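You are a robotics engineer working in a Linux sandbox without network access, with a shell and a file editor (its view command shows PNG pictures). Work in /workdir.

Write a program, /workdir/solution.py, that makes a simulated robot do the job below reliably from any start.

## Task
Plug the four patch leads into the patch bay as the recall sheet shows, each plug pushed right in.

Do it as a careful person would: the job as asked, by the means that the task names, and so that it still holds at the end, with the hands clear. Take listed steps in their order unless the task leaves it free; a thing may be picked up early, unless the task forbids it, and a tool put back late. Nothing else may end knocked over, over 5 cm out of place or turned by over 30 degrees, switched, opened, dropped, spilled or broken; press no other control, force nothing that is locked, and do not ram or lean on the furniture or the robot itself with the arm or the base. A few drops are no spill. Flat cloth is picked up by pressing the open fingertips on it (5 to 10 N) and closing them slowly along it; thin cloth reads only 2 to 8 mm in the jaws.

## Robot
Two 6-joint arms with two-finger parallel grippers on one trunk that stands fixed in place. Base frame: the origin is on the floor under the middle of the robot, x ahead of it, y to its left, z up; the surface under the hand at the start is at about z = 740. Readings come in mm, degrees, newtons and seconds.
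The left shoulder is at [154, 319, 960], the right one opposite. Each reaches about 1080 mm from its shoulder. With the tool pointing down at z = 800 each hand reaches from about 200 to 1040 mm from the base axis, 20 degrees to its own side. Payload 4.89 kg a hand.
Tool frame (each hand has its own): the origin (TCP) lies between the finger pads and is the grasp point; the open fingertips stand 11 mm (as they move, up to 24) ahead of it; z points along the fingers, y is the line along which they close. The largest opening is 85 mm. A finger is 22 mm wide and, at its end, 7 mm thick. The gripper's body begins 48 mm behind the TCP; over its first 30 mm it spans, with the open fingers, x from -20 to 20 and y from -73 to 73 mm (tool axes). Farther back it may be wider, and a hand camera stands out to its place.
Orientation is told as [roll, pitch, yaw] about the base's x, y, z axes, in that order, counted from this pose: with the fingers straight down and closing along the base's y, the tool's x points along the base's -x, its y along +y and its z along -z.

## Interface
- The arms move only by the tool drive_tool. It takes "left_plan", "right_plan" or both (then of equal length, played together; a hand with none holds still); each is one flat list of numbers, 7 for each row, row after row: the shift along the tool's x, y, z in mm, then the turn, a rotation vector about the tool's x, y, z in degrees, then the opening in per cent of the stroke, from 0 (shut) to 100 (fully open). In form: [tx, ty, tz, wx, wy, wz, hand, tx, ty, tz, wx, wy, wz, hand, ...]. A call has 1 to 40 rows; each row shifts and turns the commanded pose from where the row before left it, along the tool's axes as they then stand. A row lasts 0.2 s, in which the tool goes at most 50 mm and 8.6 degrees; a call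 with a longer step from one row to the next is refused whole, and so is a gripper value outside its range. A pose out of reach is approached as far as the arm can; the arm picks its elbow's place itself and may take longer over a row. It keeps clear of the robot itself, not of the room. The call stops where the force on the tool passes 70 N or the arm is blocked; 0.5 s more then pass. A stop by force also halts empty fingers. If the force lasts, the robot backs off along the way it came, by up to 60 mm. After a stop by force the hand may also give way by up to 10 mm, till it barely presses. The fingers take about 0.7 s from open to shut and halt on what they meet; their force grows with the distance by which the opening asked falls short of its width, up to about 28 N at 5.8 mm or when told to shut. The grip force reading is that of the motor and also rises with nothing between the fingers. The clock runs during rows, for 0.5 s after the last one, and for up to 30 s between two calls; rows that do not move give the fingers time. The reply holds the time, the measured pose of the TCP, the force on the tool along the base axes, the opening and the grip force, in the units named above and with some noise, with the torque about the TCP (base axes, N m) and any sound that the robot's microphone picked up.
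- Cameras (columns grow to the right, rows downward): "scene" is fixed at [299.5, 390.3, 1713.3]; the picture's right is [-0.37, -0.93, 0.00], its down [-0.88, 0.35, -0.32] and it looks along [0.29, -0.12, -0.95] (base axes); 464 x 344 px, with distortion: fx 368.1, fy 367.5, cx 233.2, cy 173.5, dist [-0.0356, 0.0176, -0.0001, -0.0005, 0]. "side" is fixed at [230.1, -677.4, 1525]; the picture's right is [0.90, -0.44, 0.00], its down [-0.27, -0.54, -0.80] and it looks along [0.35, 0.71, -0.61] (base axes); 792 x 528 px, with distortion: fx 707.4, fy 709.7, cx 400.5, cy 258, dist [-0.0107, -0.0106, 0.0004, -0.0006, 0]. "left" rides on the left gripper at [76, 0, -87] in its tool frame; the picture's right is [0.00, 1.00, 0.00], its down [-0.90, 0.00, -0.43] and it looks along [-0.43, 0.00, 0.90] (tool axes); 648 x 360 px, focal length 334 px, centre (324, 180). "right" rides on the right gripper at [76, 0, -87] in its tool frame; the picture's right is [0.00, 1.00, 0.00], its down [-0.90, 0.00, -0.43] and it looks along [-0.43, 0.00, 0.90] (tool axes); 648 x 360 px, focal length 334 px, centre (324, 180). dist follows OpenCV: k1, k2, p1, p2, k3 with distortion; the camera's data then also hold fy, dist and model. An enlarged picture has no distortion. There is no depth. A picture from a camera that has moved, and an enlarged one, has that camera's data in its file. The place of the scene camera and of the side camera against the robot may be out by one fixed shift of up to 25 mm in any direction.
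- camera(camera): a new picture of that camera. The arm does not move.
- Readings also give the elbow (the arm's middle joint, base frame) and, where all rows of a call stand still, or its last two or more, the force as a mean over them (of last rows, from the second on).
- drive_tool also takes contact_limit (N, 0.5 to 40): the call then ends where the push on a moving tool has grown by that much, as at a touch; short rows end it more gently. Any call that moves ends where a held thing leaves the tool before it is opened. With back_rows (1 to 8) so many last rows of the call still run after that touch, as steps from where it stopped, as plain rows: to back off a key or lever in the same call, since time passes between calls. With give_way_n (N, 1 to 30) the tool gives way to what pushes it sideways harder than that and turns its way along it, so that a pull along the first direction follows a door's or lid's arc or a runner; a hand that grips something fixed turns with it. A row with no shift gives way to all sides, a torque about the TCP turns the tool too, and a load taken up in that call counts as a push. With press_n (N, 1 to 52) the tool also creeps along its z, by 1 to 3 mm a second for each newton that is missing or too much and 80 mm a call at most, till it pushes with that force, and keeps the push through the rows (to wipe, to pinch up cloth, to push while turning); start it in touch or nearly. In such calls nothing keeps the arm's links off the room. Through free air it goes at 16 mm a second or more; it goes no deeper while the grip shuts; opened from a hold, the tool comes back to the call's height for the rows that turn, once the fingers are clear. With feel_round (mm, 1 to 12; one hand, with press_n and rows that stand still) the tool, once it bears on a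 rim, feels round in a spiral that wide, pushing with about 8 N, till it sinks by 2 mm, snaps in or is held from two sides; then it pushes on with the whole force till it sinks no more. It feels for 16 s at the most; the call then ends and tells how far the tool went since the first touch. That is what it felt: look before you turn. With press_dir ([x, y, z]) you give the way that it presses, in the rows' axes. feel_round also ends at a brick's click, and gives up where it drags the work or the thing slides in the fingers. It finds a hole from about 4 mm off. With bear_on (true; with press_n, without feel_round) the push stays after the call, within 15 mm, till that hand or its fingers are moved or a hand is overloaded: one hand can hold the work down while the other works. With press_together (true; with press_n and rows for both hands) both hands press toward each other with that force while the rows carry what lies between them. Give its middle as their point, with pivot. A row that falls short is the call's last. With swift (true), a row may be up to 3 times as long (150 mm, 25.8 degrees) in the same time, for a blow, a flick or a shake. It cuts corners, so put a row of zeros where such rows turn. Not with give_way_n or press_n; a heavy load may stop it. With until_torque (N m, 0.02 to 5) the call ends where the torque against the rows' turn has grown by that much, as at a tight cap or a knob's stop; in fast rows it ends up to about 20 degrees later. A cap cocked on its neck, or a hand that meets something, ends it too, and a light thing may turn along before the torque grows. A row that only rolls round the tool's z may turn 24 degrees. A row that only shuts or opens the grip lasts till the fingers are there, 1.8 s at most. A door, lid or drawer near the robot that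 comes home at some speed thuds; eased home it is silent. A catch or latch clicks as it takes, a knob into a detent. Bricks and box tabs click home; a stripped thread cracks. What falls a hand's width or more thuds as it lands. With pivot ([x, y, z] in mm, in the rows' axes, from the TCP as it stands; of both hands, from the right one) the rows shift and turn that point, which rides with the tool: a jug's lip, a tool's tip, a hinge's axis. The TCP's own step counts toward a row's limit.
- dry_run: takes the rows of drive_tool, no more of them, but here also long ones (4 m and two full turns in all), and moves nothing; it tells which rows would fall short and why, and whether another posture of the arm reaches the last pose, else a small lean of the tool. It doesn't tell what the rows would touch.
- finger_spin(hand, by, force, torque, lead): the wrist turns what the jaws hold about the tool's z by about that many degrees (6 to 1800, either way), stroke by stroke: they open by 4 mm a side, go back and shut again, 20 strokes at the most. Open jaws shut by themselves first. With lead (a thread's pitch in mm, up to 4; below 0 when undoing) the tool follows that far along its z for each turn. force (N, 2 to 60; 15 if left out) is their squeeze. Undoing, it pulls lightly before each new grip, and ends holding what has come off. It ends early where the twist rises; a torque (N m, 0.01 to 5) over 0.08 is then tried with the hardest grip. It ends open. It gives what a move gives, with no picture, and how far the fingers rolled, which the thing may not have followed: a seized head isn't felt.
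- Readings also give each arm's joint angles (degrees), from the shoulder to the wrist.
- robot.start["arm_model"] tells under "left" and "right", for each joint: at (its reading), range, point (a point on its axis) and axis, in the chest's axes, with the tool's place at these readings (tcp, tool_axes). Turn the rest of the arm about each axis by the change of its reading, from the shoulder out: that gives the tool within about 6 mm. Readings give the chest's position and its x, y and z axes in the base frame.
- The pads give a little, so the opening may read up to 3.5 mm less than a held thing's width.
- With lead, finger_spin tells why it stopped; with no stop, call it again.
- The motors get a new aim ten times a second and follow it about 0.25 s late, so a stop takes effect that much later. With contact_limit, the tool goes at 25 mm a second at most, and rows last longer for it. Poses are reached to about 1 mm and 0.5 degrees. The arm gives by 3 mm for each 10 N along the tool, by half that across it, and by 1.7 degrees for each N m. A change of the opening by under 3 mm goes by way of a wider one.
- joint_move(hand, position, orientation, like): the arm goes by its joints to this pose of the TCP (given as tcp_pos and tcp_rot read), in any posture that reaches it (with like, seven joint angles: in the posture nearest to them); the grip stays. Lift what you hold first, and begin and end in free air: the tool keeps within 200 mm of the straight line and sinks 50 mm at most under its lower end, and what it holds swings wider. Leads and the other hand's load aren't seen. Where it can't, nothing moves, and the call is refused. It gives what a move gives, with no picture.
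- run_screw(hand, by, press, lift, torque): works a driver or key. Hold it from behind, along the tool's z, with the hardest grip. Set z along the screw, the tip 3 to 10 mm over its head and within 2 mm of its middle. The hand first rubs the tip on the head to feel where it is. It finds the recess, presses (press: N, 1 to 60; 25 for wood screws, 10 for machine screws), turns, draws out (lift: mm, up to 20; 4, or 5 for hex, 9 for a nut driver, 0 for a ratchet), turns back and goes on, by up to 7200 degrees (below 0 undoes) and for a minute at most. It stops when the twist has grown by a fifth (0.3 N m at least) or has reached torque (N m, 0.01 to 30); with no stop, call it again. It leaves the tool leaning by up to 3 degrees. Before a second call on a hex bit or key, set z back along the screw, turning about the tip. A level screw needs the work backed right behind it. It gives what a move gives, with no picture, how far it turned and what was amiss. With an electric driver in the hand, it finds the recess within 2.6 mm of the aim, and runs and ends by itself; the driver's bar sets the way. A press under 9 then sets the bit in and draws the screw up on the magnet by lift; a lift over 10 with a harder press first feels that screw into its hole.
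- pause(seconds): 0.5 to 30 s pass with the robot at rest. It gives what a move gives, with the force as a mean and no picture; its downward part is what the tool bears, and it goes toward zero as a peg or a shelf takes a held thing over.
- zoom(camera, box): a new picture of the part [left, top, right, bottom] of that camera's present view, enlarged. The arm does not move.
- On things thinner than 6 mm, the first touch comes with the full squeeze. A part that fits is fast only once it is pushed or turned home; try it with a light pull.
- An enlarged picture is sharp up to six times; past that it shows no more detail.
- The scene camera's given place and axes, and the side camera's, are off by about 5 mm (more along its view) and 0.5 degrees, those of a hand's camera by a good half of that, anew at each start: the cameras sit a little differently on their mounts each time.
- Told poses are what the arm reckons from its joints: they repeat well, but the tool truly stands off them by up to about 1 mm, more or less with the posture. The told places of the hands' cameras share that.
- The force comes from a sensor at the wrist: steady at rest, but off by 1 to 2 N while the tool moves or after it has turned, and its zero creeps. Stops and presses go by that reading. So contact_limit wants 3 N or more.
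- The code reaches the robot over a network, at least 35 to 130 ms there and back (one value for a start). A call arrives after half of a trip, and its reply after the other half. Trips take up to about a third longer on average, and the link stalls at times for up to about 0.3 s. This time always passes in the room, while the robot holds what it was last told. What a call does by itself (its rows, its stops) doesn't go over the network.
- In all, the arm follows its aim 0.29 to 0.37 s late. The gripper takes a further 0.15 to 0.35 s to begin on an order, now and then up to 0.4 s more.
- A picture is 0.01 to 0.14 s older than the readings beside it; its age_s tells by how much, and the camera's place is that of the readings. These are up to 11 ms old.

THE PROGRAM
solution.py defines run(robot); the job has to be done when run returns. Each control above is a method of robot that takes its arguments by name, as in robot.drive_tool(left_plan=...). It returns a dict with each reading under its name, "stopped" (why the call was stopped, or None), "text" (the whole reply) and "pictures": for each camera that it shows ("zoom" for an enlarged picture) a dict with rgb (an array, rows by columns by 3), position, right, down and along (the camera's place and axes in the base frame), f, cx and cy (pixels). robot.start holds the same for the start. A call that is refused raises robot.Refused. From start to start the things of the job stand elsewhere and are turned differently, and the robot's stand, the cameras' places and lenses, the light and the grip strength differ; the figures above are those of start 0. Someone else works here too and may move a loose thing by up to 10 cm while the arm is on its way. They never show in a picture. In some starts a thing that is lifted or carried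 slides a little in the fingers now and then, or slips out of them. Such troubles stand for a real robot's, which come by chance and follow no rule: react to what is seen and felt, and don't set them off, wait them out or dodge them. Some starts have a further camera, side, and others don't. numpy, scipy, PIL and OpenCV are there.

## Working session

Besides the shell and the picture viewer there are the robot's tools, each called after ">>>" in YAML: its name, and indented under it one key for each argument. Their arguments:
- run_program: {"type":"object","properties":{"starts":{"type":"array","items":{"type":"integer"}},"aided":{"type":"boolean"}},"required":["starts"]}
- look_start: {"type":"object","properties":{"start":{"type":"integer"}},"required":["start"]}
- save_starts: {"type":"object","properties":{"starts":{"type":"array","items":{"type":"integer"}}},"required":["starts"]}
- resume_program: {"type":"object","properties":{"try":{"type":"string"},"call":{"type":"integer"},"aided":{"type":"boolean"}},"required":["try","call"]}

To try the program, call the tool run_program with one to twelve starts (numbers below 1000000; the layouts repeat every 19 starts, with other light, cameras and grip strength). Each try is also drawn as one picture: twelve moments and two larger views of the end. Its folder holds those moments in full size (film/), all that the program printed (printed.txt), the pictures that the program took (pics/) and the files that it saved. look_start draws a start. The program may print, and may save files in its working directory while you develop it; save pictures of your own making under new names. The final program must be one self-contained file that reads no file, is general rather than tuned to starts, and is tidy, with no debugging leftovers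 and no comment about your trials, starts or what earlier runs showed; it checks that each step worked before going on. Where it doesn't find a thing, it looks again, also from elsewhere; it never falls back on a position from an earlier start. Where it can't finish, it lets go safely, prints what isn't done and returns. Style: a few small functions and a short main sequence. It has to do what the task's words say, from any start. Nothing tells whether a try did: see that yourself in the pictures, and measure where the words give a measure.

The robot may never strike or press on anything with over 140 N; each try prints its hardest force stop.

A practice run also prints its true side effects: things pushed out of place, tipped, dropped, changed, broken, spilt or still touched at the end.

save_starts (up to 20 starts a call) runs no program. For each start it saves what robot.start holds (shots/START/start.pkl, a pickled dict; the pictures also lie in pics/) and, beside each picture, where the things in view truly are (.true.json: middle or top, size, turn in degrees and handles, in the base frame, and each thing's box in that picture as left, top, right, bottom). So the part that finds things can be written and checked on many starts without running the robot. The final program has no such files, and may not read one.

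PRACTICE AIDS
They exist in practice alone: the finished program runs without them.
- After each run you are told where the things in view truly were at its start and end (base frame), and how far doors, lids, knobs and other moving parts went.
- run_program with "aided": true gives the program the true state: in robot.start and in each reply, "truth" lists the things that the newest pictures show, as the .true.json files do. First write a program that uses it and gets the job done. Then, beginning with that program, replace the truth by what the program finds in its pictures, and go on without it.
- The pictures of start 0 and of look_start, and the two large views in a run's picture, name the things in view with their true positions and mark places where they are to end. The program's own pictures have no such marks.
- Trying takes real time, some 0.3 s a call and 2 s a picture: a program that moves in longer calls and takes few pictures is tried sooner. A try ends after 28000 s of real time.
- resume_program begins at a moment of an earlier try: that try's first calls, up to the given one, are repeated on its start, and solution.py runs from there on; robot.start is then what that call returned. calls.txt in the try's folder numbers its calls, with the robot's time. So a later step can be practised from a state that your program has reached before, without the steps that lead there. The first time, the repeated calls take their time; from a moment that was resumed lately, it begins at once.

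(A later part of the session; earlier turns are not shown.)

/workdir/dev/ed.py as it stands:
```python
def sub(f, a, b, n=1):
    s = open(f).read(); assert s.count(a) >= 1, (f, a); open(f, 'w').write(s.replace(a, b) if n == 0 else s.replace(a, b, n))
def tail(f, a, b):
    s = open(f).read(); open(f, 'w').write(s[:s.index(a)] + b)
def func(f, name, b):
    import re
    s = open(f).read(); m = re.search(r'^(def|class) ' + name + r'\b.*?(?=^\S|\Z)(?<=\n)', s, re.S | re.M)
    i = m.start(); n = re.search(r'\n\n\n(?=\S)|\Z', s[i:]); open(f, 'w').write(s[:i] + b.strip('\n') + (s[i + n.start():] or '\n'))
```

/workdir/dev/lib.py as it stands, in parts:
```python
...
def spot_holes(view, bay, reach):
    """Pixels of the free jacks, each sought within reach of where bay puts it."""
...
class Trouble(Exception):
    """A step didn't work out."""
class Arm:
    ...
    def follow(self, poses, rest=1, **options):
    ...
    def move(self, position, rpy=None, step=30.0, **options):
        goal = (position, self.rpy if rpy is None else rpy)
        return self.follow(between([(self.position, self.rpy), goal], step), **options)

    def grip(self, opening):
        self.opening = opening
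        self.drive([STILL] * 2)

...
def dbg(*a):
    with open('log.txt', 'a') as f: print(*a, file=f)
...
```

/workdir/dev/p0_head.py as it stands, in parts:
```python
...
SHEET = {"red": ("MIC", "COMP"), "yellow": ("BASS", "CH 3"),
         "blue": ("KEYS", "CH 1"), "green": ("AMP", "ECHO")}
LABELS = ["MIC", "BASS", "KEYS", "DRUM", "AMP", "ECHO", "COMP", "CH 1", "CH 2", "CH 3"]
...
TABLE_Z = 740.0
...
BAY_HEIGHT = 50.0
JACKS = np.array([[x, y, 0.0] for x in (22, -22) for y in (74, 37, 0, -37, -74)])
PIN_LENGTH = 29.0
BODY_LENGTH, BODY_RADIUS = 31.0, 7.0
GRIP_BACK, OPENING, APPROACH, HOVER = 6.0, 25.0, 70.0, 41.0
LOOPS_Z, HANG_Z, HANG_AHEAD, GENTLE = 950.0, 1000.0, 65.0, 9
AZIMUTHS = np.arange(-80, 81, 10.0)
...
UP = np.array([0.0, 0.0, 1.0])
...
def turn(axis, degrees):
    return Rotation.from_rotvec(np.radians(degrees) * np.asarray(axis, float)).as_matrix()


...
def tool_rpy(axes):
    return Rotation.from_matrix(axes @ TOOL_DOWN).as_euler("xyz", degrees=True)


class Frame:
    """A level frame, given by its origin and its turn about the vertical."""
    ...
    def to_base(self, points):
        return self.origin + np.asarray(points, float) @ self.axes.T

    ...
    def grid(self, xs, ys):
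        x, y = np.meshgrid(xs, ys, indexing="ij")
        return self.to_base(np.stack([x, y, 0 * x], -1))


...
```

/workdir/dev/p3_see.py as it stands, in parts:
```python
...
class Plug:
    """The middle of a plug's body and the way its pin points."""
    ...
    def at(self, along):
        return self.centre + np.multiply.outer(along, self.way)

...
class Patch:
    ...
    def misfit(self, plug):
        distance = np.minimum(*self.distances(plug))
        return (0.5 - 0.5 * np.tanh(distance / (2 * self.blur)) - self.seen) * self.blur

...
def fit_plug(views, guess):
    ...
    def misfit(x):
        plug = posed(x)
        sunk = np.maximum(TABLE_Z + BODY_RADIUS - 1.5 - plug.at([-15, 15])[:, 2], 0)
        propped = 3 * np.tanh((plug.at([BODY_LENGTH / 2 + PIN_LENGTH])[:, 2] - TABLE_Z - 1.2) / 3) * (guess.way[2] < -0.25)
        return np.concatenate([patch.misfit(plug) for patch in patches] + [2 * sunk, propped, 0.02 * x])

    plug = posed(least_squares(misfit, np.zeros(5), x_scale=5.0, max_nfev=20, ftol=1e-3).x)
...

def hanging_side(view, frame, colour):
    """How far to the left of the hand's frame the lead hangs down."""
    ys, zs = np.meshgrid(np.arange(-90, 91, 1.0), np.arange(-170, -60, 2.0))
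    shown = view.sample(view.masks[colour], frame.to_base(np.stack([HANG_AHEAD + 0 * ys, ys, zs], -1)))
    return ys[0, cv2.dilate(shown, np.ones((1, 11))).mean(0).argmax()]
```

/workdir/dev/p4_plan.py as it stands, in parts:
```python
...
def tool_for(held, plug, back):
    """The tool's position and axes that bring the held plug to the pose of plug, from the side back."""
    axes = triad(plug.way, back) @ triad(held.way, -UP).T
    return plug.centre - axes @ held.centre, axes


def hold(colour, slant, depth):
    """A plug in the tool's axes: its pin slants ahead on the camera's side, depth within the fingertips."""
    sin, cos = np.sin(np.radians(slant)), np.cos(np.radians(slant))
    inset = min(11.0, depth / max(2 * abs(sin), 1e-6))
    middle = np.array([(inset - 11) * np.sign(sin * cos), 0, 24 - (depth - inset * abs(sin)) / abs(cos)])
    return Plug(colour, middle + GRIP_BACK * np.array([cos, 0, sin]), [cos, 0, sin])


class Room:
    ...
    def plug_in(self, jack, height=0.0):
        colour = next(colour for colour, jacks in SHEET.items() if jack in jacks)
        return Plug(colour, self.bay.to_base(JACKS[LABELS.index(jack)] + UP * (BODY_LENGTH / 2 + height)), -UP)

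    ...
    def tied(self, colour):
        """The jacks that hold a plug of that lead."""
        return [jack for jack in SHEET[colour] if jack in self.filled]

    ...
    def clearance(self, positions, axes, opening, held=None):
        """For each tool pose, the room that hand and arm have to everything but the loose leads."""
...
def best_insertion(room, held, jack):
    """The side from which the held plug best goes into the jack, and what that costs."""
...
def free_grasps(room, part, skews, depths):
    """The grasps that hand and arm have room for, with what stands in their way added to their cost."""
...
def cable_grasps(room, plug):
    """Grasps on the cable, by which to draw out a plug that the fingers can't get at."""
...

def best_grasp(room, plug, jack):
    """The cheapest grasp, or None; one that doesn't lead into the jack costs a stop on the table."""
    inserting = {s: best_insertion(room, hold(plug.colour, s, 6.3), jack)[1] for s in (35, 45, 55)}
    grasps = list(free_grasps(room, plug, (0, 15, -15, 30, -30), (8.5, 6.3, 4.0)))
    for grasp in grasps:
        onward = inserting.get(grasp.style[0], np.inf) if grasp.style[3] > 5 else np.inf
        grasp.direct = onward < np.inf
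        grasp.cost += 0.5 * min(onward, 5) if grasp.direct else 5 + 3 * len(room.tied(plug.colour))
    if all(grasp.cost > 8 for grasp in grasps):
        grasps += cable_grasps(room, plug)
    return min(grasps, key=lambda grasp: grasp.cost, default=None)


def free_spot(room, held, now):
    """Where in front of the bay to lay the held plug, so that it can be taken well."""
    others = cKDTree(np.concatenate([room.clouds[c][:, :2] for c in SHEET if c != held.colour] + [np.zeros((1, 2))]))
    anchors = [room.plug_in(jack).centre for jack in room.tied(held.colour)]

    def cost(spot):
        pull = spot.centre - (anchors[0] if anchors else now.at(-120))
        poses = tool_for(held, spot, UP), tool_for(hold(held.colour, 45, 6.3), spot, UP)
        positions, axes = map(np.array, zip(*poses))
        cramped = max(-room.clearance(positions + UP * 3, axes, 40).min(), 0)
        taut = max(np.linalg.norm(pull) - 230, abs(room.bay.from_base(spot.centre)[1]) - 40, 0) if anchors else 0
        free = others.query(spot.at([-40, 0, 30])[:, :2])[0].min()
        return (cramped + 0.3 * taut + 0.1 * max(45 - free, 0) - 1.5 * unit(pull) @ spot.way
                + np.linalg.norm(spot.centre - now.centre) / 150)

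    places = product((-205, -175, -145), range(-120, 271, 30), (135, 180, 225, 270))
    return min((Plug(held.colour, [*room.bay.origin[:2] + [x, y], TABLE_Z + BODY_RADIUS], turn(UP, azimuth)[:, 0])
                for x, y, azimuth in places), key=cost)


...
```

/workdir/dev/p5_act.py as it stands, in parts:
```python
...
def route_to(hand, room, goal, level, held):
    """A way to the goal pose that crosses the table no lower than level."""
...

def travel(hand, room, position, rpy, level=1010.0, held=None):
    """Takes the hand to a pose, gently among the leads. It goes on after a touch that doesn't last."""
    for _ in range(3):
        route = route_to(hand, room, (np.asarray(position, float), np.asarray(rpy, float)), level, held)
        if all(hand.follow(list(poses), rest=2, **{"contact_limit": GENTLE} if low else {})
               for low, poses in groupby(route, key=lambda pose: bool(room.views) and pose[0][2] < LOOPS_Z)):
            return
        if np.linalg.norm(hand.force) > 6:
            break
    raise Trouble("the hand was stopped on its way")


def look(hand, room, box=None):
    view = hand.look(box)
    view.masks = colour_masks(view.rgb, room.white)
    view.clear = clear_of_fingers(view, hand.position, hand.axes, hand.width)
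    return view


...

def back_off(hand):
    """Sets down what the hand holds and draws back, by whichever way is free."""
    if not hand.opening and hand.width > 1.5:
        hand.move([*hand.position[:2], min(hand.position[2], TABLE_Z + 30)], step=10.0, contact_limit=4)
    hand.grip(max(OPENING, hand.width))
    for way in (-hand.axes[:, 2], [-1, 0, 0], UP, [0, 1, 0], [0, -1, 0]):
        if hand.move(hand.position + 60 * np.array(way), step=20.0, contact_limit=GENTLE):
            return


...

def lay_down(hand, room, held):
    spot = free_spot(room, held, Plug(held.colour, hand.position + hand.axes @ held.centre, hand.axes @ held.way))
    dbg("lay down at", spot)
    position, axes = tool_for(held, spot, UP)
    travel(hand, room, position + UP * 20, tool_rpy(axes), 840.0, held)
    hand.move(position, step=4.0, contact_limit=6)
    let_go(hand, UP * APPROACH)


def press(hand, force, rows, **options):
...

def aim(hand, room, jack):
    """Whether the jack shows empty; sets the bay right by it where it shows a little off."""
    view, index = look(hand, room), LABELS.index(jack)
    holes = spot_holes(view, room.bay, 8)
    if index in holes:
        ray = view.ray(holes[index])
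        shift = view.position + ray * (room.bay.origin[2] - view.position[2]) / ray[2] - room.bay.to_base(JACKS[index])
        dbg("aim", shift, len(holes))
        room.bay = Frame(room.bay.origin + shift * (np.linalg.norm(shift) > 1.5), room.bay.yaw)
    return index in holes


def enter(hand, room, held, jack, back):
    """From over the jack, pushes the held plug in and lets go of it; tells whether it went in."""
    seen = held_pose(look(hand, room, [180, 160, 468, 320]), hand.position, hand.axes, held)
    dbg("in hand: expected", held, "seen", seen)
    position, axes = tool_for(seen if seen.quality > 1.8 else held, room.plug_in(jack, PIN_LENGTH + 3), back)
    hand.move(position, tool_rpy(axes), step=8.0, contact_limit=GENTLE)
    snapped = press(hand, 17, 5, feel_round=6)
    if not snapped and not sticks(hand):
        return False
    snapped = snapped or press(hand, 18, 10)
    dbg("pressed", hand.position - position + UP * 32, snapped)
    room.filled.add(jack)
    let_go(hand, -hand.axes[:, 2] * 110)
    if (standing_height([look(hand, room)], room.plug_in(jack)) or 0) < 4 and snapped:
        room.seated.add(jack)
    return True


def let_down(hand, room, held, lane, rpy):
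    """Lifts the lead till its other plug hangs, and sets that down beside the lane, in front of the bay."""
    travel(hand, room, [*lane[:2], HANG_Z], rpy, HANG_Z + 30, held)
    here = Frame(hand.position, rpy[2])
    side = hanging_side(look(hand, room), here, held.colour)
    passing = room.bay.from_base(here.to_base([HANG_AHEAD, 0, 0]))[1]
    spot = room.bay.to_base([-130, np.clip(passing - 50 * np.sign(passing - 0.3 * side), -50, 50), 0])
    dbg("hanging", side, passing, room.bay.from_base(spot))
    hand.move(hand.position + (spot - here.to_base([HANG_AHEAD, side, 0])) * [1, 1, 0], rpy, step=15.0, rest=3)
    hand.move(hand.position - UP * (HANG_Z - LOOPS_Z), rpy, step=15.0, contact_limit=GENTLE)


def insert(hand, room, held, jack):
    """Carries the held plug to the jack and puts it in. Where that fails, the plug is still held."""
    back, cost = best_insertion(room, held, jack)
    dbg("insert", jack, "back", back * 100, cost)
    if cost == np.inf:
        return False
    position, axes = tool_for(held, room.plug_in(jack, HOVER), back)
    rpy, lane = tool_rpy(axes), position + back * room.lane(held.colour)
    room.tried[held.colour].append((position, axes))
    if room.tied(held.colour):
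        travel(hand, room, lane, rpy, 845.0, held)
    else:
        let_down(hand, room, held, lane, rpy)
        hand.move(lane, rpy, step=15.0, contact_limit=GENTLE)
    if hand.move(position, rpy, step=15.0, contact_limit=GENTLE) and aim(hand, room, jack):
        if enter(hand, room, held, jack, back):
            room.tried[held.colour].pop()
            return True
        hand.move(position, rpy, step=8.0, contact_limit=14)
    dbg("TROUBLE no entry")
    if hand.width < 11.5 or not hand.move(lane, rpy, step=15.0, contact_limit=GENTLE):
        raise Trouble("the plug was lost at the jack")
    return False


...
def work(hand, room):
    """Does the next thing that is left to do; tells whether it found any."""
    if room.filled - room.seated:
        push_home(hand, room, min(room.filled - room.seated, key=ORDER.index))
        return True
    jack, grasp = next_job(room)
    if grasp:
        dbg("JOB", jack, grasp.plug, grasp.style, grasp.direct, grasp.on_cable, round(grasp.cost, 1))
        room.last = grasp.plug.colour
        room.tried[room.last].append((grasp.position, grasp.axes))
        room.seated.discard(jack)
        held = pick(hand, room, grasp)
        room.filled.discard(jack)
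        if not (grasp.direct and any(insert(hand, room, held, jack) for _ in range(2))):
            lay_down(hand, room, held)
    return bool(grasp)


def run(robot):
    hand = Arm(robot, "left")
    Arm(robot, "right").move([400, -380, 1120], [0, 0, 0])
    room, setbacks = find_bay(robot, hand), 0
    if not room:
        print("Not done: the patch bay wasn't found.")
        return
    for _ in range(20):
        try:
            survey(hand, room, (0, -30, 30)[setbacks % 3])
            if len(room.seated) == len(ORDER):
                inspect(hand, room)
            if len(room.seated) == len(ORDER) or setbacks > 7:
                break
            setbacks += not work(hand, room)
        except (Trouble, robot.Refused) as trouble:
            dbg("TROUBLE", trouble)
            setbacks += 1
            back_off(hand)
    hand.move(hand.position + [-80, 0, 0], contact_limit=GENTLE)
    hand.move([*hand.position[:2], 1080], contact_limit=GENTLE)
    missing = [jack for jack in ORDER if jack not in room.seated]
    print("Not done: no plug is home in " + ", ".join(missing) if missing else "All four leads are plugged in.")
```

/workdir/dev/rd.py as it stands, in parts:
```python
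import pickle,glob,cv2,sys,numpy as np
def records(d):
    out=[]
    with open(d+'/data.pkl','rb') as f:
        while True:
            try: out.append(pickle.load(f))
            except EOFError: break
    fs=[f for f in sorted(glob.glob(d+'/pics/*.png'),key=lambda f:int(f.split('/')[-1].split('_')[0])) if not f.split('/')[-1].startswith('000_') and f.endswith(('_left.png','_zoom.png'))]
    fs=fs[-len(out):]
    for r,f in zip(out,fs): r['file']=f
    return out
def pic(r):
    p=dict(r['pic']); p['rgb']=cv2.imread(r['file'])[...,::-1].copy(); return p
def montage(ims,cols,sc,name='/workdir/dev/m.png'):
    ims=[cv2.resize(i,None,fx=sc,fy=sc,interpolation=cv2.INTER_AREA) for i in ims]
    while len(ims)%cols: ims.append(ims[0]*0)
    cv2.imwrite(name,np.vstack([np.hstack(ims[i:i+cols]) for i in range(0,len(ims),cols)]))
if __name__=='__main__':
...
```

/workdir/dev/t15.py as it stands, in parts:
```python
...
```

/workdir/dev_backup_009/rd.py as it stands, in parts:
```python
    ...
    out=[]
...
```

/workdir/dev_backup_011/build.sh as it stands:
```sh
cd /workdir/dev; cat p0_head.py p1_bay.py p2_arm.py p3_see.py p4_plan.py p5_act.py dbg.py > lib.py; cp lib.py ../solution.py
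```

```bash
cd /workdir && cl(){ sed 's/ \+/ /g; s/(left hand): the force on the tool changed.*/TOUCH/; s/\[ /[/g; s/.contact_limit./cl/' | cut -c1-${1:-210}; }; L=runs/012_start0/log.txt; a=$(grep -n 'JOB COMP' $L | head -1 | cut -d: -f1); sed -n "$((a-3)),$((a+135))p" $L | grep -v '^travel\|loose\|^bay\|w 0\.\|w 1\.' | cl 170
```

```text
SURVEY wall 627 kit 17 ['AMP', 'BASS', 'CH 1', 'CH 3', 'KEYS', 'MIC'] [] r98 g100 missing 0
 option <red [630.3 245.2 768.7] [-76. 18. -63.] q0.98> COMP (45, 0, -25, 8.5) True False 1.62
JOB COMP <red [630.3 245.2 768.7] [-76. 18. -63.] q0.98> (45, 0, -25, 8.5) True False 1.3
 . 805.8 l [585.3 218.7 966.4] [19.5 3.1 4.1] F [-1.2 -1.3 0.5] w 24.8 0.1 [] 
 . 812.0 l [585.5 218.7 839.1] [19.1 3.3 4.1] F [-0.1 0.2 0.6] w 24.8 0.0 [cl] 
 picture 86
close look <red [630.3 245.2 768.7] [-76. 18. -63.] q0.98> -> <red [630.1 245.4 769.2] [-75. 18. -63.] q0.99> 1.0 true <red [628.7 246.5 768. ] [-79. 18. -59.] q1.00>
 . 815.8 l [625.2 235.5 795.2] [19.3 2.7 4.1] F [0. -0.6 0.2] w 24.8 0.0 [cl] 
 . 817.1 l [631.2 238.2 790.7] [18.7 2.5 4.1] F [-0.6 0. -0.1] w 24.8 0.1 [cl] 
 . 818.9 l [631.3 238.2 790.7] [18.7 2.5 4.1] F [-0.3 0.4 -0.4] w 14.0 28.0 [] 
 . 822.6 l [606. 227.4 855.3] [18.7 2.5 4.1] F [0.4 -0.4 -0.4] w 14.0 27.2 [cl] 
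insert COMP back [-100. -2.8 -0. ] 0.14495009538200246
 . 825.6 l [571.9 226.1 863. ] [0.4 -45. 1.1] F [1.4 1.3 0.1] w 14.0 28.2 [cl] 
 . 830.6 l [672.2 229.1 862.3] [-0.2 -44.8 1.5] F [-0.7 -0.1 -0.5] w 14.0 28.0 [cl] 
 picture 87
TROUBLE no entry
 . 835.8 l [572.8 225.8 861.8] [0.1 -45.1 1.6] F [0.9 0.2 -0.2] w 13.6 27.5 [cl] 
insert COMP back [-87.9 47.6 -0. ] 0.48942416570974234
 . 839.4 l [586.1 284.1 863.4] [0.1 -45. -28.5] F [-0.2 -0.5 -0.6] w 13.6 27.7 [cl] 
 . 844.4 l [674.4 237.2 861.7] [0.1 -45. -28.5] F [-0.2 0.6 -0.3] w 13.6 27.7 [cl] 
 picture 88
aim [-0.8 0.3 0. ] 3
 picture 89
in hand: expected <red [-0.7 0. 22.2] [71. 0. 71.] q1.00> seen <red [-4.3 0. 27.2] [71. 0. 71.] q2.64>
 . 846.2 l [668.7 239.6 855.3] [0.1 -45. -28.5] F [0.9 -0.6 0. ] w 13.6 27.6 [cl] 
 . 859.6 l [667.4 238.8 817.3] [-3.6 -53.5 -23.6] F [0.3 -0.5 2.2] w 13.6 27.9 ['press_n', 'press_dir', 'feel_round'] stopped in row 5 (left hand): it sank and bears agai
 . 861.4 l [667.7 238.6 818.4] [-3.5 -53.4 -23.7] F [0.7 -0.6 0.8] w 13.6 27.8 ['press_n', 'press_dir'] 
 . 863.3 l [667.7 238.5 827.7] [-3.5 -53.4 -23.7] F [-0.1 0. -0.6] w 13.6 28.0 [cl] 
 . 865.7 l [673.6 236.9 862.9] [0.3 -45.1 -28.6] F [-0.3 -0.4 0. ] w 13.6 28.0 [cl] 
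TROUBLE no entry
 . 870.6 l [586.7 284.4 862.6] [-0.3 -44.9 -28.2] F [1.1 0. -0.1] w 13.6 27.5 [cl] 
lay down at <red [572.3 167.4 747. ] [-0. -100. 0.] q1.00>
 . 878.2 l [572.3 182.6 803.3] [-0.2 44.9 89.6] F [-2.4 -0.8 1.4] w 13.6 28.0 [cl] stopped in row 27 TOUCH
 . 882.4 l [571.9 182.3 802.6] [0.1 45.3 90.3] F [-0.1 -0.8 0.2] w 13.6 28.1 [cl] stopped in row 6 TOUCH
 . 886.7 l [572.3 182.8 802.1] [-0.1 44.7 90.1] F [-0.3 -0.7 0. ] w 13.6 28.1 [cl] stopped in row 6 TOUCH
TROUBLE the hand was stopped on its way
 . 887.8 l [572.4 182.8 801.3] [-0.2 44.7 90.1] F [0.6 0.4 -0.6] w 13.6 28.1 [cl] stopped in row 2 TOUCH
 . 889.8 l [572.4 182.9 801.6] [-0.2 44.7 90. ] F [0.3 0.3 -0.3] w 24.8 0.2 [] 
 . 893.1 l [572.2 225.5 844.6] [-0.2 44.7 90.1] F [0.1 -0.1 -0.1] w 24.8 0.0 [cl] 
 . 897.6 l [572.1 225.2 926.7] [-0.2 44.7 90.1] F [-0.3 0.1 -0.2] w 24.8 0.1 [cl] 
 . 901.4 l [453.3 157.6 1085.6] [0.2 -21.7 29.5] F [0.9 0.6 -0.6] w 24.8 0.0 [] 
 picture 90
 picture 91
 picture 92
 picture 93
SURVEY wall 627 kit 17 ['AMP', 'BASS', 'CH 1', 'CH 3', 'KEYS', 'MIC'] [] r99 g100 missing 0
 option <red [626.9 193. 780.1] [-48. -15. -87.] q0.99> COMP (45, 0, 0, 8.5) True False 0.8
JOB COMP <red [626.9 193. 780.1] [-48. -15. -87.] q0.99> (45, 0, 0, 8.5) True False 0.6
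 . 917.4 l [564. 171.9 967.4] [0.1 -14.9 18. ] F [0.8 0.5 -0.4] w 24.8 0.1 [] 
 . 923.8 l [563.5 172.8 836.6] [-0.1 -15.1 17.6] F [0.2 0.1 0.3] w 24.8 0.1 [cl] 
 picture 94
close look <red [626.9 193. 780.1] [-48. -15. -87.] q0.99> -> <red [626.8 192.8 779.6] [-48. -15. -87.] q0.99> 0.9997513 true <red [626.3 193.3 778.3] [-50. -15. -85.] q1
 . 927.6 l [614. 188.1 804.1] [-0.1 -15.1 17.6] F [-0.8 -0.3 -0.5] w 24.8 0.0 [cl] 
 . 929.0 l [620.6 190.7 801.2] [0.2 -14.7 17.5] F [0.6 -0.3 0.5] w 24.8 0.0 [cl] 
 . 930.5 l [620.6 190.6 801.2] [0.2 -14.7 17.6] F [0.3 -0.3 0.4] w 14.0 27.6 [] 
 . 934.3 l [587.1 180.9 861.7] [0.2 -14.7 17.5] F [0.5 0.5 -0.9] w 14.0 28.1 [cl] 
insert COMP back [-100. -2.8 -0. ] 1.1210035154522593
 . 937.4 l [571.8 226.1 862.3] [-0.2 -44.9 1.8] F [0.5 0.2 -0.1] w 14.0 28.5 [cl] 
 . 942.4 l [672.2 229.3 863.1] [-0.2 -44.9 1.8] F [0. 0.1 -0.2] w 14.0 28.0 [cl] 
 picture 95
TROUBLE no entry
 . 947.5 l [573.1 225.9 862.1] [0.5 -45.1 1.3] F [0.3 -0.2 -0.8] w 14.0 28.0 [cl] 
insert COMP back [-87.9 47.6 -0. ] 1.48
 . 951.2 l [586.1 283.4 861.9] [-0.1 -45.2 -28.4] F [0.1 0. -0.4] w 14.0 28.0 [cl] 
 . 956.1 l [673.7 237.8 862.6] [-0.1 -45.2 -28.4] F [-0.2 0.3 -0.3] w 14.0 27.7 [cl] 
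 picture 96
aim [-0.6 0. 0. ] 3
 picture 97
in hand: expected <red [-0.7 0. 22.2] [71. 0. 71.] q1.00> seen <red [-0.2 0. 22.2] [71. 0. 71.] q2.99>
 . 958.0 l [674.2 236.4 854.5] [-0.2 -44.7 -28.3] F [0.2 0.5 0.4] w 14.0 27.7 [cl] 
 . 963.9 l [673.5 237.7 821. ] [0.4 -47.3 -28.9] F [0.8 0.5 1.8] w 14.0 27.7 ['press_n', 'press_dir', 'feel_round'] stopped in row 5 (left hand): it sank and bears again,
pressed [-0.9 0.9 -1. ] True
 . 965.4 l [673.5 237.7 821.1] [0.4 -47.3 -28.9] F [0.1 0. 0.2] w 24.8 0.0 [] 
 . 969.2 l [632.1 259. 866.6] [0.2 -47.6 -28.6] F [3.4 -4.2 -0.3] w 24.4 0.0 [cl] stopped in row 5 TOUCH
TROUBLE the hand got caught as it drew back
 . 970.4 l [632.2 259.5 866.6] [0.3 -47.6 -28.7] F [3.6 -4.5 -0.5] w 24.4 0.0 [] 
 . 972.7 l [613.4 267.9 885.5] [-0.1 -47.8 -29.1] F [5.1 -6.7 -1. ] w 24.0 0.1 [cl] stopped in row 3 TOUCH
 . 974.6 l [596.8 266.2 885.2] [-0.2 -48.3 -29.5] F [4.3 -3. -0.9] w 24.4 0.2 [cl] stopped in row 2 TOUCH
 . 977.9 l [595.8 267.1 945. ] [-0.1 -48. -29.3] F [0.1 -0.6 -0.8] w 24.8 0.1 [cl] 
 . 980.5 l [425.3 257.6 1084.7] [0. -22.2 0.1] F [-0.3 -1. 0. ] w 24.8 0.0 [] 
 picture 98
 picture 99
 picture 100
 picture 101
BAY MOVED [717.3 197.4 790.9] 11.577337071397427 -> [709.5 201.4 790. ] 9.544303033473579
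SURVEY wall 627 kit 17 ['AMP', 'BASS', 'CH 1', 'CH 3', 'KEYS', 'MIC'] ['COMP'] g100 missing 0
JOB push home COMP [-87. -49.3 -0. ] 0.35452162076209204
 . 995.6 l [629.4 205.1 976.2] [0.2 -39.8 29.2] F [-0.9 -1.2 0.1] w 24.8 0.1 [] 
 . 999.4 l [631.2 205.2 910. ] [-0.3 -40. 30. ] F [0. 0.3 0. ] w 24.8 0.1 [cl] 
 picture 102
standing red 0.5 0.98
 . 1003.9 l [675.4 231.2 849.2] [-0.3 -40. 30. ] F [-0.2 0.2 0.4] w 24.8 0.1 [cl] 
 . 1005.6 l [675.5 231.2 849.1] [-0.3 -40.1 30. ] F [0. -0.3 0. ] w 8.0 27.8 [] 
 . 1008.8 l [675.5 230.9 848.9] [-0.5 -41. 30.4] F [-3. 2.1 25.1] w 8.0 27.5 ['press_n', 'press_dir'] 
 . 1010.8 l [675.8 230.6 848.8] [-0.5 -41. 30.4] F [-0.3 -0.1 0.3] w 24.8 0.1 [] 
 . 1016.1 l [614.1 196.1 921.3] [-0.4 -40.2 29.8] F [0.4 0.1 -0.5] w 24.8 0.0 [cl] 
 picture 103
standing red 0.0 0.97
 . 1018.9 l [426.5 256.3 1085.7] [0. -21.8 0.1] F [0.7 0.2 -0.3] w 24.4 0.1 [] 
 picture 104
 picture 105
 picture 106
```

```bash
cd /workdir && python3 dev/rd.py runs/012_start0 3 0.8 86 87 88 89 96 102 103 109 111; sed -n '/JOB ECHO/,/BAY MOVED/p' runs/012_start0/log.txt | grep -v '^travel\|loose\|^bay\|w 0\.\|w 1\.' | sed 's/ \+/ /g; s/(left hand): the force on the tool changed.*/TOUCH/; s/\[ /[/g; s/.contact_limit./cl/' | cut -c1-150 | sed -n 9,30p
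```

```text
 . 1051.6 l [613.6 101.2 857.6] [5.9 6.7 -18.4] F [0.3 0.5 -0.7] w 14.0 27.8 [cl] 
insert ECHO back [-100. 0.8 -0. ] 0.8930290763656362
 . 1060.0 l [558.1 270.6 862.3] [0.2 -44.9 -0.5] F [0.8 0.1 -0.4] w 14.0 27.8 [cl] 
 . 1065.0 l [659.6 271. 862.3] [0. -45.3 -0.4] F [0.1 -0.4 -0.2] w 14.0 28.3 [cl] 
 picture 109
aim [0.2 0.5 0. ] 2
 picture 110
in hand: expected <green [-0.7 0. 22.2] [71. 0. 71.] q1.00> seen <green [0.4 0. 22.2] [71. 0. 71.] q2.94>
 . 1066.9 l [660.7 270.5 853.5] [0.3 -44.8 -0.6] F [0. 0. 0.3] w 14.0 27.9 [cl] 
 . 1071.1 l [659. 270.6 829.3] [0.4 -46.9 -0.5] F [-0.9 0.8 -4. ] w 14.0 27.7 ['press_n', 'press_dir', 'feel_round'] stopped in row 5 (left hand): it 
 . 1072.8 l [658.7 270.6 829.2] [0.4 -47.3 -0.5] F [0.4 0.7 2.5] w 14.0 27.8 ['press_n', 'press_dir'] 
 . 1074.2 l [658.9 270.7 829.3] [0.3 -47. -0.5] F [-0.7 0.4 -1.4] w 14.0 27.7 [cl] stopped in row 4 TOUCH
 . 1077.0 l [658.2 270.7 821. ] [0.5 -47.8 -0.6] F [-3.9 1.5 17.3] w 14.0 27.7 ['press_n', 'press_dir'] ['heard: snap']
pressed [-1.9 -0.1 -0.5] True
 . 1078.9 l [658.2 270.6 821.1] [0.5 -47.9 -0.5] F [0.1 -1. 0.6] w 24.4 0.0 [] 
 . 1083.1 l [604.5 269. 866. ] [-0.3 -47.8 -0.4] F [5.5 -3.2 0.1] w 24.8 0.0 [cl] stopped in row 5 TOUCH
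TROUBLE the hand got caught as it drew back
 . 1084.2 l [604.4 269.4 865.6] [0. -47.2 -0.4] F [6.9 -3.8 0. ] w 24.8 0.1 [] 
 . 1087.6 l [561.6 269.2 905.3] [-0.3 -47.2 -0.2] F [9.1 -5.8 -2.8] w 24.8 0.1 [cl] 
 . 1090.2 l [558.3 270.8 941.3] [0.2 -46.8 -0.3] F [-0.6 -0.1 -0.1] w 24.8 0.1 [cl] 
 . 1092.7 l [452.8 357.1 1084.1] [0.4 -22.1 -30.2] F [-0.2 0. -0.3] w 24.8 0.0 [] 
 picture 111
```

View /workdir/dev/m.png

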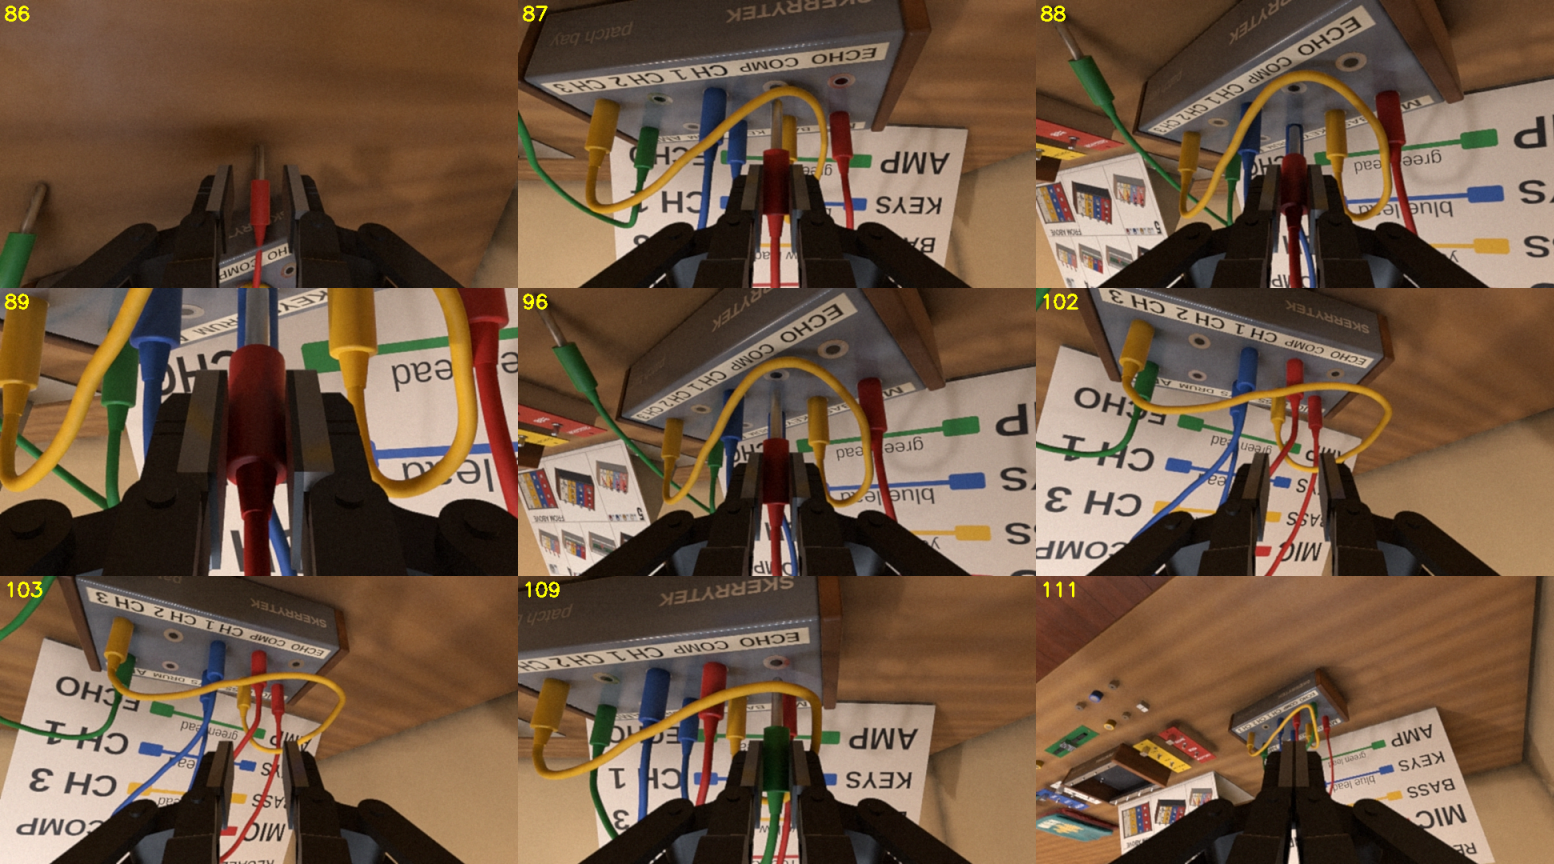

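```bash
cd /workdir && for d in runs/012_*; do ls -l --time-style=full-iso $d/pics | awk 'NR>1{print $7}' | sort | sed -n '1p;$p'; ls -l --time-style=full-iso $d/log.txt $d/solution.py | awk '{print $7,$9}'; done; grep -c . runs/012_start13/calls.txt; grep -n 'SURVEY' -A1 runs/012_start13/log.txt | grep -c .; awk '/^   \. /{t=$2} /^SURVEY/{printf "S%s ",t; f=1} /^   \. /&&f{printf "next%s | ",$2; f=0}' runs/012_start13/log.txt
```

```text
00:00:00.000000000
00:00:00.000000000
01:22:19.954365459 runs/012_start0/log.txt
00:28:17.479202899 runs/012_start0/solution.py
00:00:00.000000000
00:00:00.000000000
00:58:12.326706427 runs/012_start13/log.txt
00:28:18.050519406 runs/012_start13/solution.py
398
41
S34.6 next44.9 | S120.3 next129.0 | S182.4 next191.8 | S267.8 next279.8 | S336.4 next344.5 | S421.9 next432.4 | S506.7 next521.4 | S595.0 next601.5 | S729.7 next737.3 | S792.9 next800.3 | S848.1 next855.7 | S931.9 next938.6 | S991.5 next998.3 | S1056.8 next1062.3 | 
```

```bash
cd /workdir/dev && python3 - <<'EOF'
from ed import *
sub('p0_head.py', 'LOOPS_Z, HANG_Z, HANG_AHEAD, GENTLE = 950.0, 1000.0, 65.0, 9', 'LOOPS_Z, HANG_Z = 950.0, 1000.0\nGENTLE, LIGHT = 9, 5')
s = open('p3_see.py').read(); open('p3_see.py', 'w').write(s[:s.index('\n\ndef hanging_side')])
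sub('p3_see.py', '''        sunk = np.maximum(TABLE_Z + BODY_RADIUS - 1.5 - plug.at([-15, 15])[:, 2], 0)
        propped = 3 * np.tanh((plug.at([BODY_LENGTH / 2 + PIN_LENGTH])[:, 2] - TABLE_Z - 1.2) / 3) * (guess.way[2] < -0.25)
        return np.concatenate([patch.misfit(plug) for patch in patches] + [2 * sunk, propped, 0.02 * x])
''', '''        heights = plug.at([-15, 15, 41])[:, 2] - TABLE_Z - [5.5, 5.5, 3.2]
        propped = [4 * np.tanh(heights[2] / 3) * (guess.way[2] < -0.12)]
        return np.concatenate([patch.misfit(plug) for patch in patches] + [2 * np.minimum(heights, 0), propped, 0.02 * x])
''')
func('p4_plan.py', 'best_grasp', '''
def kinks(room, grasp):
    """Whether the lead would bend away from its second jack, if this plug went into the first."""
    first, second = (JACKS[LABELS.index(jack)] for jack in SHEET[grasp.plug.colour])
    others = [plug.centre - grasp.plug.centre for plug in room.loose if plug.colour == grasp.plug.colour]
    return len(others) == 2 and (second - first)[1] * (sum(others) @ grasp.axes[:, 1]) < 0


def best_grasp(room, plug, jack):
    """The cheapest grasp, or None; one that doesn't lead into the jack costs a stop on the table."""
    inserting = {s: best_insertion(room, hold(plug.colour, s, 6.3), jack)[1] for s in (35, 45, 55)}
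    grasps = list(free_grasps(room, plug, (0, 15, -15, 30, -30), (8.5, 6.3, 4.0)))
    for grasp in grasps:
        onward = inserting.get(grasp.style[0], np.inf) if grasp.style[3] > 5 else np.inf
        grasp.direct = onward < np.inf and not kinks(room, grasp)
        grasp.cost += 0.5 * min(onward, 5) if grasp.direct else 5 + 3 * len(room.tied(plug.colour))
    if all(grasp.cost > 8 for grasp in grasps):
        grasps += cable_grasps(room, plug)
    return min(grasps, key=lambda grasp: grasp.cost, default=None)
''')
func('p4_plan.py', 'free_spot', '''
def free_spot(room, held):
    """Where to put the held plug down: flat with room for its lead, or, if that is tied, propped before the bay."""
    if room.tied(held.colour):
        places = [[-115, y, 28 - BAY_HEIGHT] for y in range(-40, 41, 20)]
        spots = [Plug(held.colour, room.bay.to_base(place), room.bay.axes @ [-4, 0, -3]) for place in places]
    else:
        spots = [Plug(held.colour, [*room.home[:2] + [x, y], TABLE_Z + BODY_RADIUS], turn(UP, azimuth)[:, 0])
                 for x, y, azimuth in product((-205, -180, -155), range(-60, 211, 30), (180, 210, 240, 270))]
    others = [room.clouds[colour] for colour in SHEET if colour != held.colour]
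    others.append(room.bay.grid(np.arange(-56, 57, 8), np.arange(-110, 111, 10)).reshape(-1, 3))
    others = cKDTree(np.concatenate(others)[:, :2])

    def cost(spot):
        poses = tool_for(held, spot, UP), tool_for(hold(held.colour, 45, 6.3), spot, UP)
        positions, axes = map(np.array, zip(*poses))
        cramped = max(-room.clearance(positions + UP * 3, axes, 40).min(), 0)
        free = others.query(spot.at([0, 30] if room.tied(held.colour) else [-120, -60, 0, 30])[:, :2])[0]
        return cramped + 0.1 * np.maximum(100 - free, 0).max() + np.linalg.norm(spot.centre - room.home) / 150

    return min(spots, key=cost)
''')
func('p5_act.py', 'travel', '''
def travel(hand, room, position, rpy, level=1010.0, held=None):
    """Takes the hand to a pose, gently among the leads. After a touch it lifts and tries once more."""
    for _ in range(2):
        route = route_to(hand, room, (np.asarray(position, float), np.asarray(rpy, float)), level, held)
        if all(hand.follow(list(poses), rest=2, **{"contact_limit": GENTLE} if low else {})
               for low, poses in groupby(route, key=lambda pose: bool(room.views) and pose[0][2] < LOOPS_Z)):
            return
    raise Trouble("the hand was stopped on its way")
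''')
func('p5_act.py', 'let_go', '''
def draw_back(hand, distance):
    """Takes the open hand back along its fingers; where a cable holds it, by another way first."""
    for way in (None, UP, -hand.axes[:, 1], hand.axes[:, 1], [-1, 0, 0]):
        if way is not None:
            hand.move(hand.position + 40 * np.array(way), step=20.0, contact_limit=LIGHT)
        start = hand.position
        if hand.move(start - hand.axes[:, 2] * distance, step=20.0, contact_limit=LIGHT):
            return
        dbg("TROUBLE caught")
        distance = max(distance - np.linalg.norm(hand.position - start), 30)
        hand.move(hand.position + hand.axes[:, 2] * 15, contact_limit=LIGHT)


def let_go(hand, distance):
    hand.grip(max(OPENING, hand.width))
    draw_back(hand, distance)
''')
func('p5_act.py', 'back_off', '''
def back_off(hand):
    """Sets down what the hand holds and draws back."""
    if not hand.opening and hand.width > 1.5:
        hand.move([*hand.position[:2], min(hand.position[2], TABLE_Z + 30)], step=10.0, contact_limit=4)
    let_go(hand, 60)
''')
func('p5_act.py', 'lay_down', '''
def lay_down(hand, room, held):
    spot = free_spot(room, held)
    dbg("lay down at", spot)
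    position, axes = tool_for(held, spot, UP)
    travel(hand, room, position + UP * 50, tool_rpy(axes), 845.0 if room.tied(held.colour) else HANG_Z + 30, held)
    hand.move(position, step=5.0, contact_limit=LIGHT)
    let_go(hand, APPROACH)
''')
sub('p5_act.py', 'let_go(hand, -hand.axes[:, 2] * 110)', 'let_go(hand, 110)', 0)
func('p5_act.py', 'aim', '''
def aim(hand, room, jack):
    """Whether the bay is where it was seen; sets it right by the jack where that shows a little off."""
    view, shifts = look(hand, room), {}
    for k, pixel in spot_holes(view, room.bay, 8).items():
        ray = view.ray(pixel)
        shifts[LABELS[k]] = view.position + ray * (room.bay.origin - view.position)[2] / ray[2] - room.bay.to_base(JACKS[k])
    dbg("aim", shifts.get(jack), len(shifts))
    if jack in shifts and np.linalg.norm(shifts[jack]) > 1.5:
        room.bay = Frame(room.bay.origin + shifts[jack], room.bay.yaw)
    return (jack in shifts or any(np.linalg.norm(shift) < 2.5 for shift in shifts.values())) and not room.filled & set(shifts)
''')
s = open('p5_act.py').read(); i = s.index('def let_down'); j = s.index('def insert'); open('p5_act.py', 'w').write(s[:i] + s[j:])
func('p5_act.py', 'insert', '''
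def insert(hand, room, held, jack):
    """Carries the held plug to the jack and puts it in. Where that fails, the plug is still held.

    A loose lead is lifted till its other plug hangs; let down far out, that ends propped against the bay.
    """
    back, cost = best_insertion(room, held, jack)
    dbg("insert", jack, "back", back * 100, cost)
    if cost == np.inf:
        return False
    position, axes = tool_for(held, room.plug_in(jack, HOVER), back)
    rpy, lane = tool_rpy(axes), position + back * room.lane(held.colour)
    room.tried[held.colour].append((position, axes))
    travel(hand, room, lane, rpy, 845.0 if room.tied(held.colour) else HANG_Z + 30, held)
    if hand.move(position, rpy, step=15.0, contact_limit=LIGHT) and aim(hand, room, jack):
        if enter(hand, room, held, jack, back):
            room.tried[held.colour].pop()
            return True
        hand.move(position, rpy, step=8.0, contact_limit=18)
    dbg("TROUBLE no entry")
    if hand.width < 11.5 or not hand.move(position + back * 100, rpy, step=15.0, contact_limit=LIGHT):
        raise Trouble("the plug was lost at the jack")
    return False
''')
sub('p5_act.py', 'any(insert(hand, room, held, jack) for _ in range(2))', 'insert(hand, room, held, jack)')
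sub('p5_act.py', '''            setbacks += not work(hand, room)
''', '''            if hand.reply["time"] > 1000: break  # dbg
            setbacks += not work(hand, room)
''')
EOF
sh build.sh; python3 t15.py 012_start13:3 012_start13:4 012_start13:7 012_start13:9 012_start0:3 012_start0:4 012_start0:6 012_start0:7 012_start0:8 2>&1 | cut -c1-200 | grep -v '^bay\|^\['; sed -n '/^def route_to/,/^def travel/p' p5_act.py
```

```text
  option <yellow [740.4 469.1 747. ] [-99. -14.  -0.] q0.94> BASS (210, 30, 0, 6.3) False False 9.4
-> BASS (array([741.5, 466.1, 767. ]), array([   0.,   30., -142.]), (210, 30, 0, 6.3)) 1.9
  option <yellow [671.3 224.4 747. ] [-70. -71.  -0.] q0.99> BASS (45, 0, 0, 6.3) False False 5.92
  option <yellow [674.5 462.  747. ] [-70.  72.   0.] q0.92> BASS (45, -15, 0, 6.3) True False 3.53
-> BASS (array([683.2, 449.7, 765.4]), array([ -0. ,  45. , -60.9]), (45, -15, 0, 6.3)) 0.7
  option <yellow [732.5 211.2 747. ] [-86. -50.  -0.] q0.98> CH 3 (45, 0, 8, 14.0) False True 9.3
  option <yellow [862.6 178.1 805.1] [  -0.   -0. -100.] q1.00> BASS (45, 0, 25, 8.5) True False 6.41
-> BASS (array([847.9, 184.9, 820.3]), array([  0., -45., -25.]), (45, 0, 25, 8.5)) 2.9
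  option <red [808.3 289.9 747. ] [-100.   -3.    0.] q0.98> MIC (-30, 0, 0, 6.3) False False 7.06
  option <red [807.7 337.4 747. ] [-100.   -4.    0.] q0.98> MIC (-30, 0, 0, 6.3) False False 6.62
-> MIC (array([807.5, 337.4, 767. ]), array([  0. , -30. ,   2.4]), (-30, 0, 0, 6.3)) 0.6
  option <yellow [691.9 521.6 747. ] [-95. -30.  -0.] q0.91> BASS (-30, 15, 0, 6.3) False False 8.6
  option <yellow [708.5 476.8 747. ] [-95. -30.  -0.] q0.90> BASS (-30, 0, 0, 6.3) False False 8.47
-> BASS (array([708.4, 476.7, 767. ]), array([ -0. , -30. ,  17.5]), (-30, 0, 0, 6.3)) 0.9
  option <yellow [539.9 287.5 747. ] [-85. -53.  -0.] q0.98> BASS (45, 0, 0, 6.3) False False 6.03
  option <yellow [613.8 520.5 747. ] [-39.  92.   0.] q0.94> BASS (45, -15, 0, 6.3) True False 2.95
-> BASS (array([617.4, 505.8, 765.4]), array([  0. ,  45. , -82.2]), (45, -15, 0, 6.3)) 0.8
  option <yellow [618.3 290.6 751.7] [-96. -18. -21.] q0.93> CH 3 (35, -30, 8, 8.5) True False 3.68
-> CH 3 (array([627.2, 290.8, 771.8]), array([ -0.8,  20.6, -20.5]), (35, -30, 8, 8.5)) 0.4
  option <yellow [608.6 151.4 754.3] [-88. -43. -22.] q0.96> CH 3 (35, 0, 25, 8.5) True False 1.49
-> CH 3 (array([614.5, 162.4, 772.7]), array([-25.9,  19.3,  11. ]), (35, 0, 25, 8.5)) 1.1
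  option <red [632.  409.3 747. ] [-100.   -5.    0.] q0.97> MIC (45, 0, 0, 6.3) True False 1.35
  option <red [637.  345.8 747. ] [-98. -19.  -0.] q0.95> MIC (45, 15, 0, 6.3) False False 7.47
-> MIC (array([647.2, 410.1, 765.4]), array([ 0. , 45. ,  2.9]), (45, 0, 0, 6.3)) 0.8
def route_to(hand, room, goal, level, held):
    """A way to the goal pose that crosses the table no lower than level."""
    start, routes = (hand.position, hand.rpy), []
    for inward in (0.0, 0.5, 1.0):
        raised = [(p + max(level - p[2], 0) * np.array([-inward, -0.2 * inward, 1]), r) for p, r in (start, goal)]
        front = np.array([room.home[0] - 210, room.home[1] + 40, level])
        for via in ([], [(front, (start[1] + goal[1]) / 2)], [(front, start[1]), (front, goal[1])]):
            routes.append(between([start, raised[0], *via, raised[1], goal], 25.0 if held else 45.0))
    route = max(routes, key=lambda poses: min(path_clearance(room, poses, hand.width, held), 0.0))
    dbg("travel", 0 if route is routes[0] else "detour", round(path_clearance(room, route, hand.width, held), 1))
    return route


def travel(hand, room, position, rpy, level=1010.0, held=None):
```

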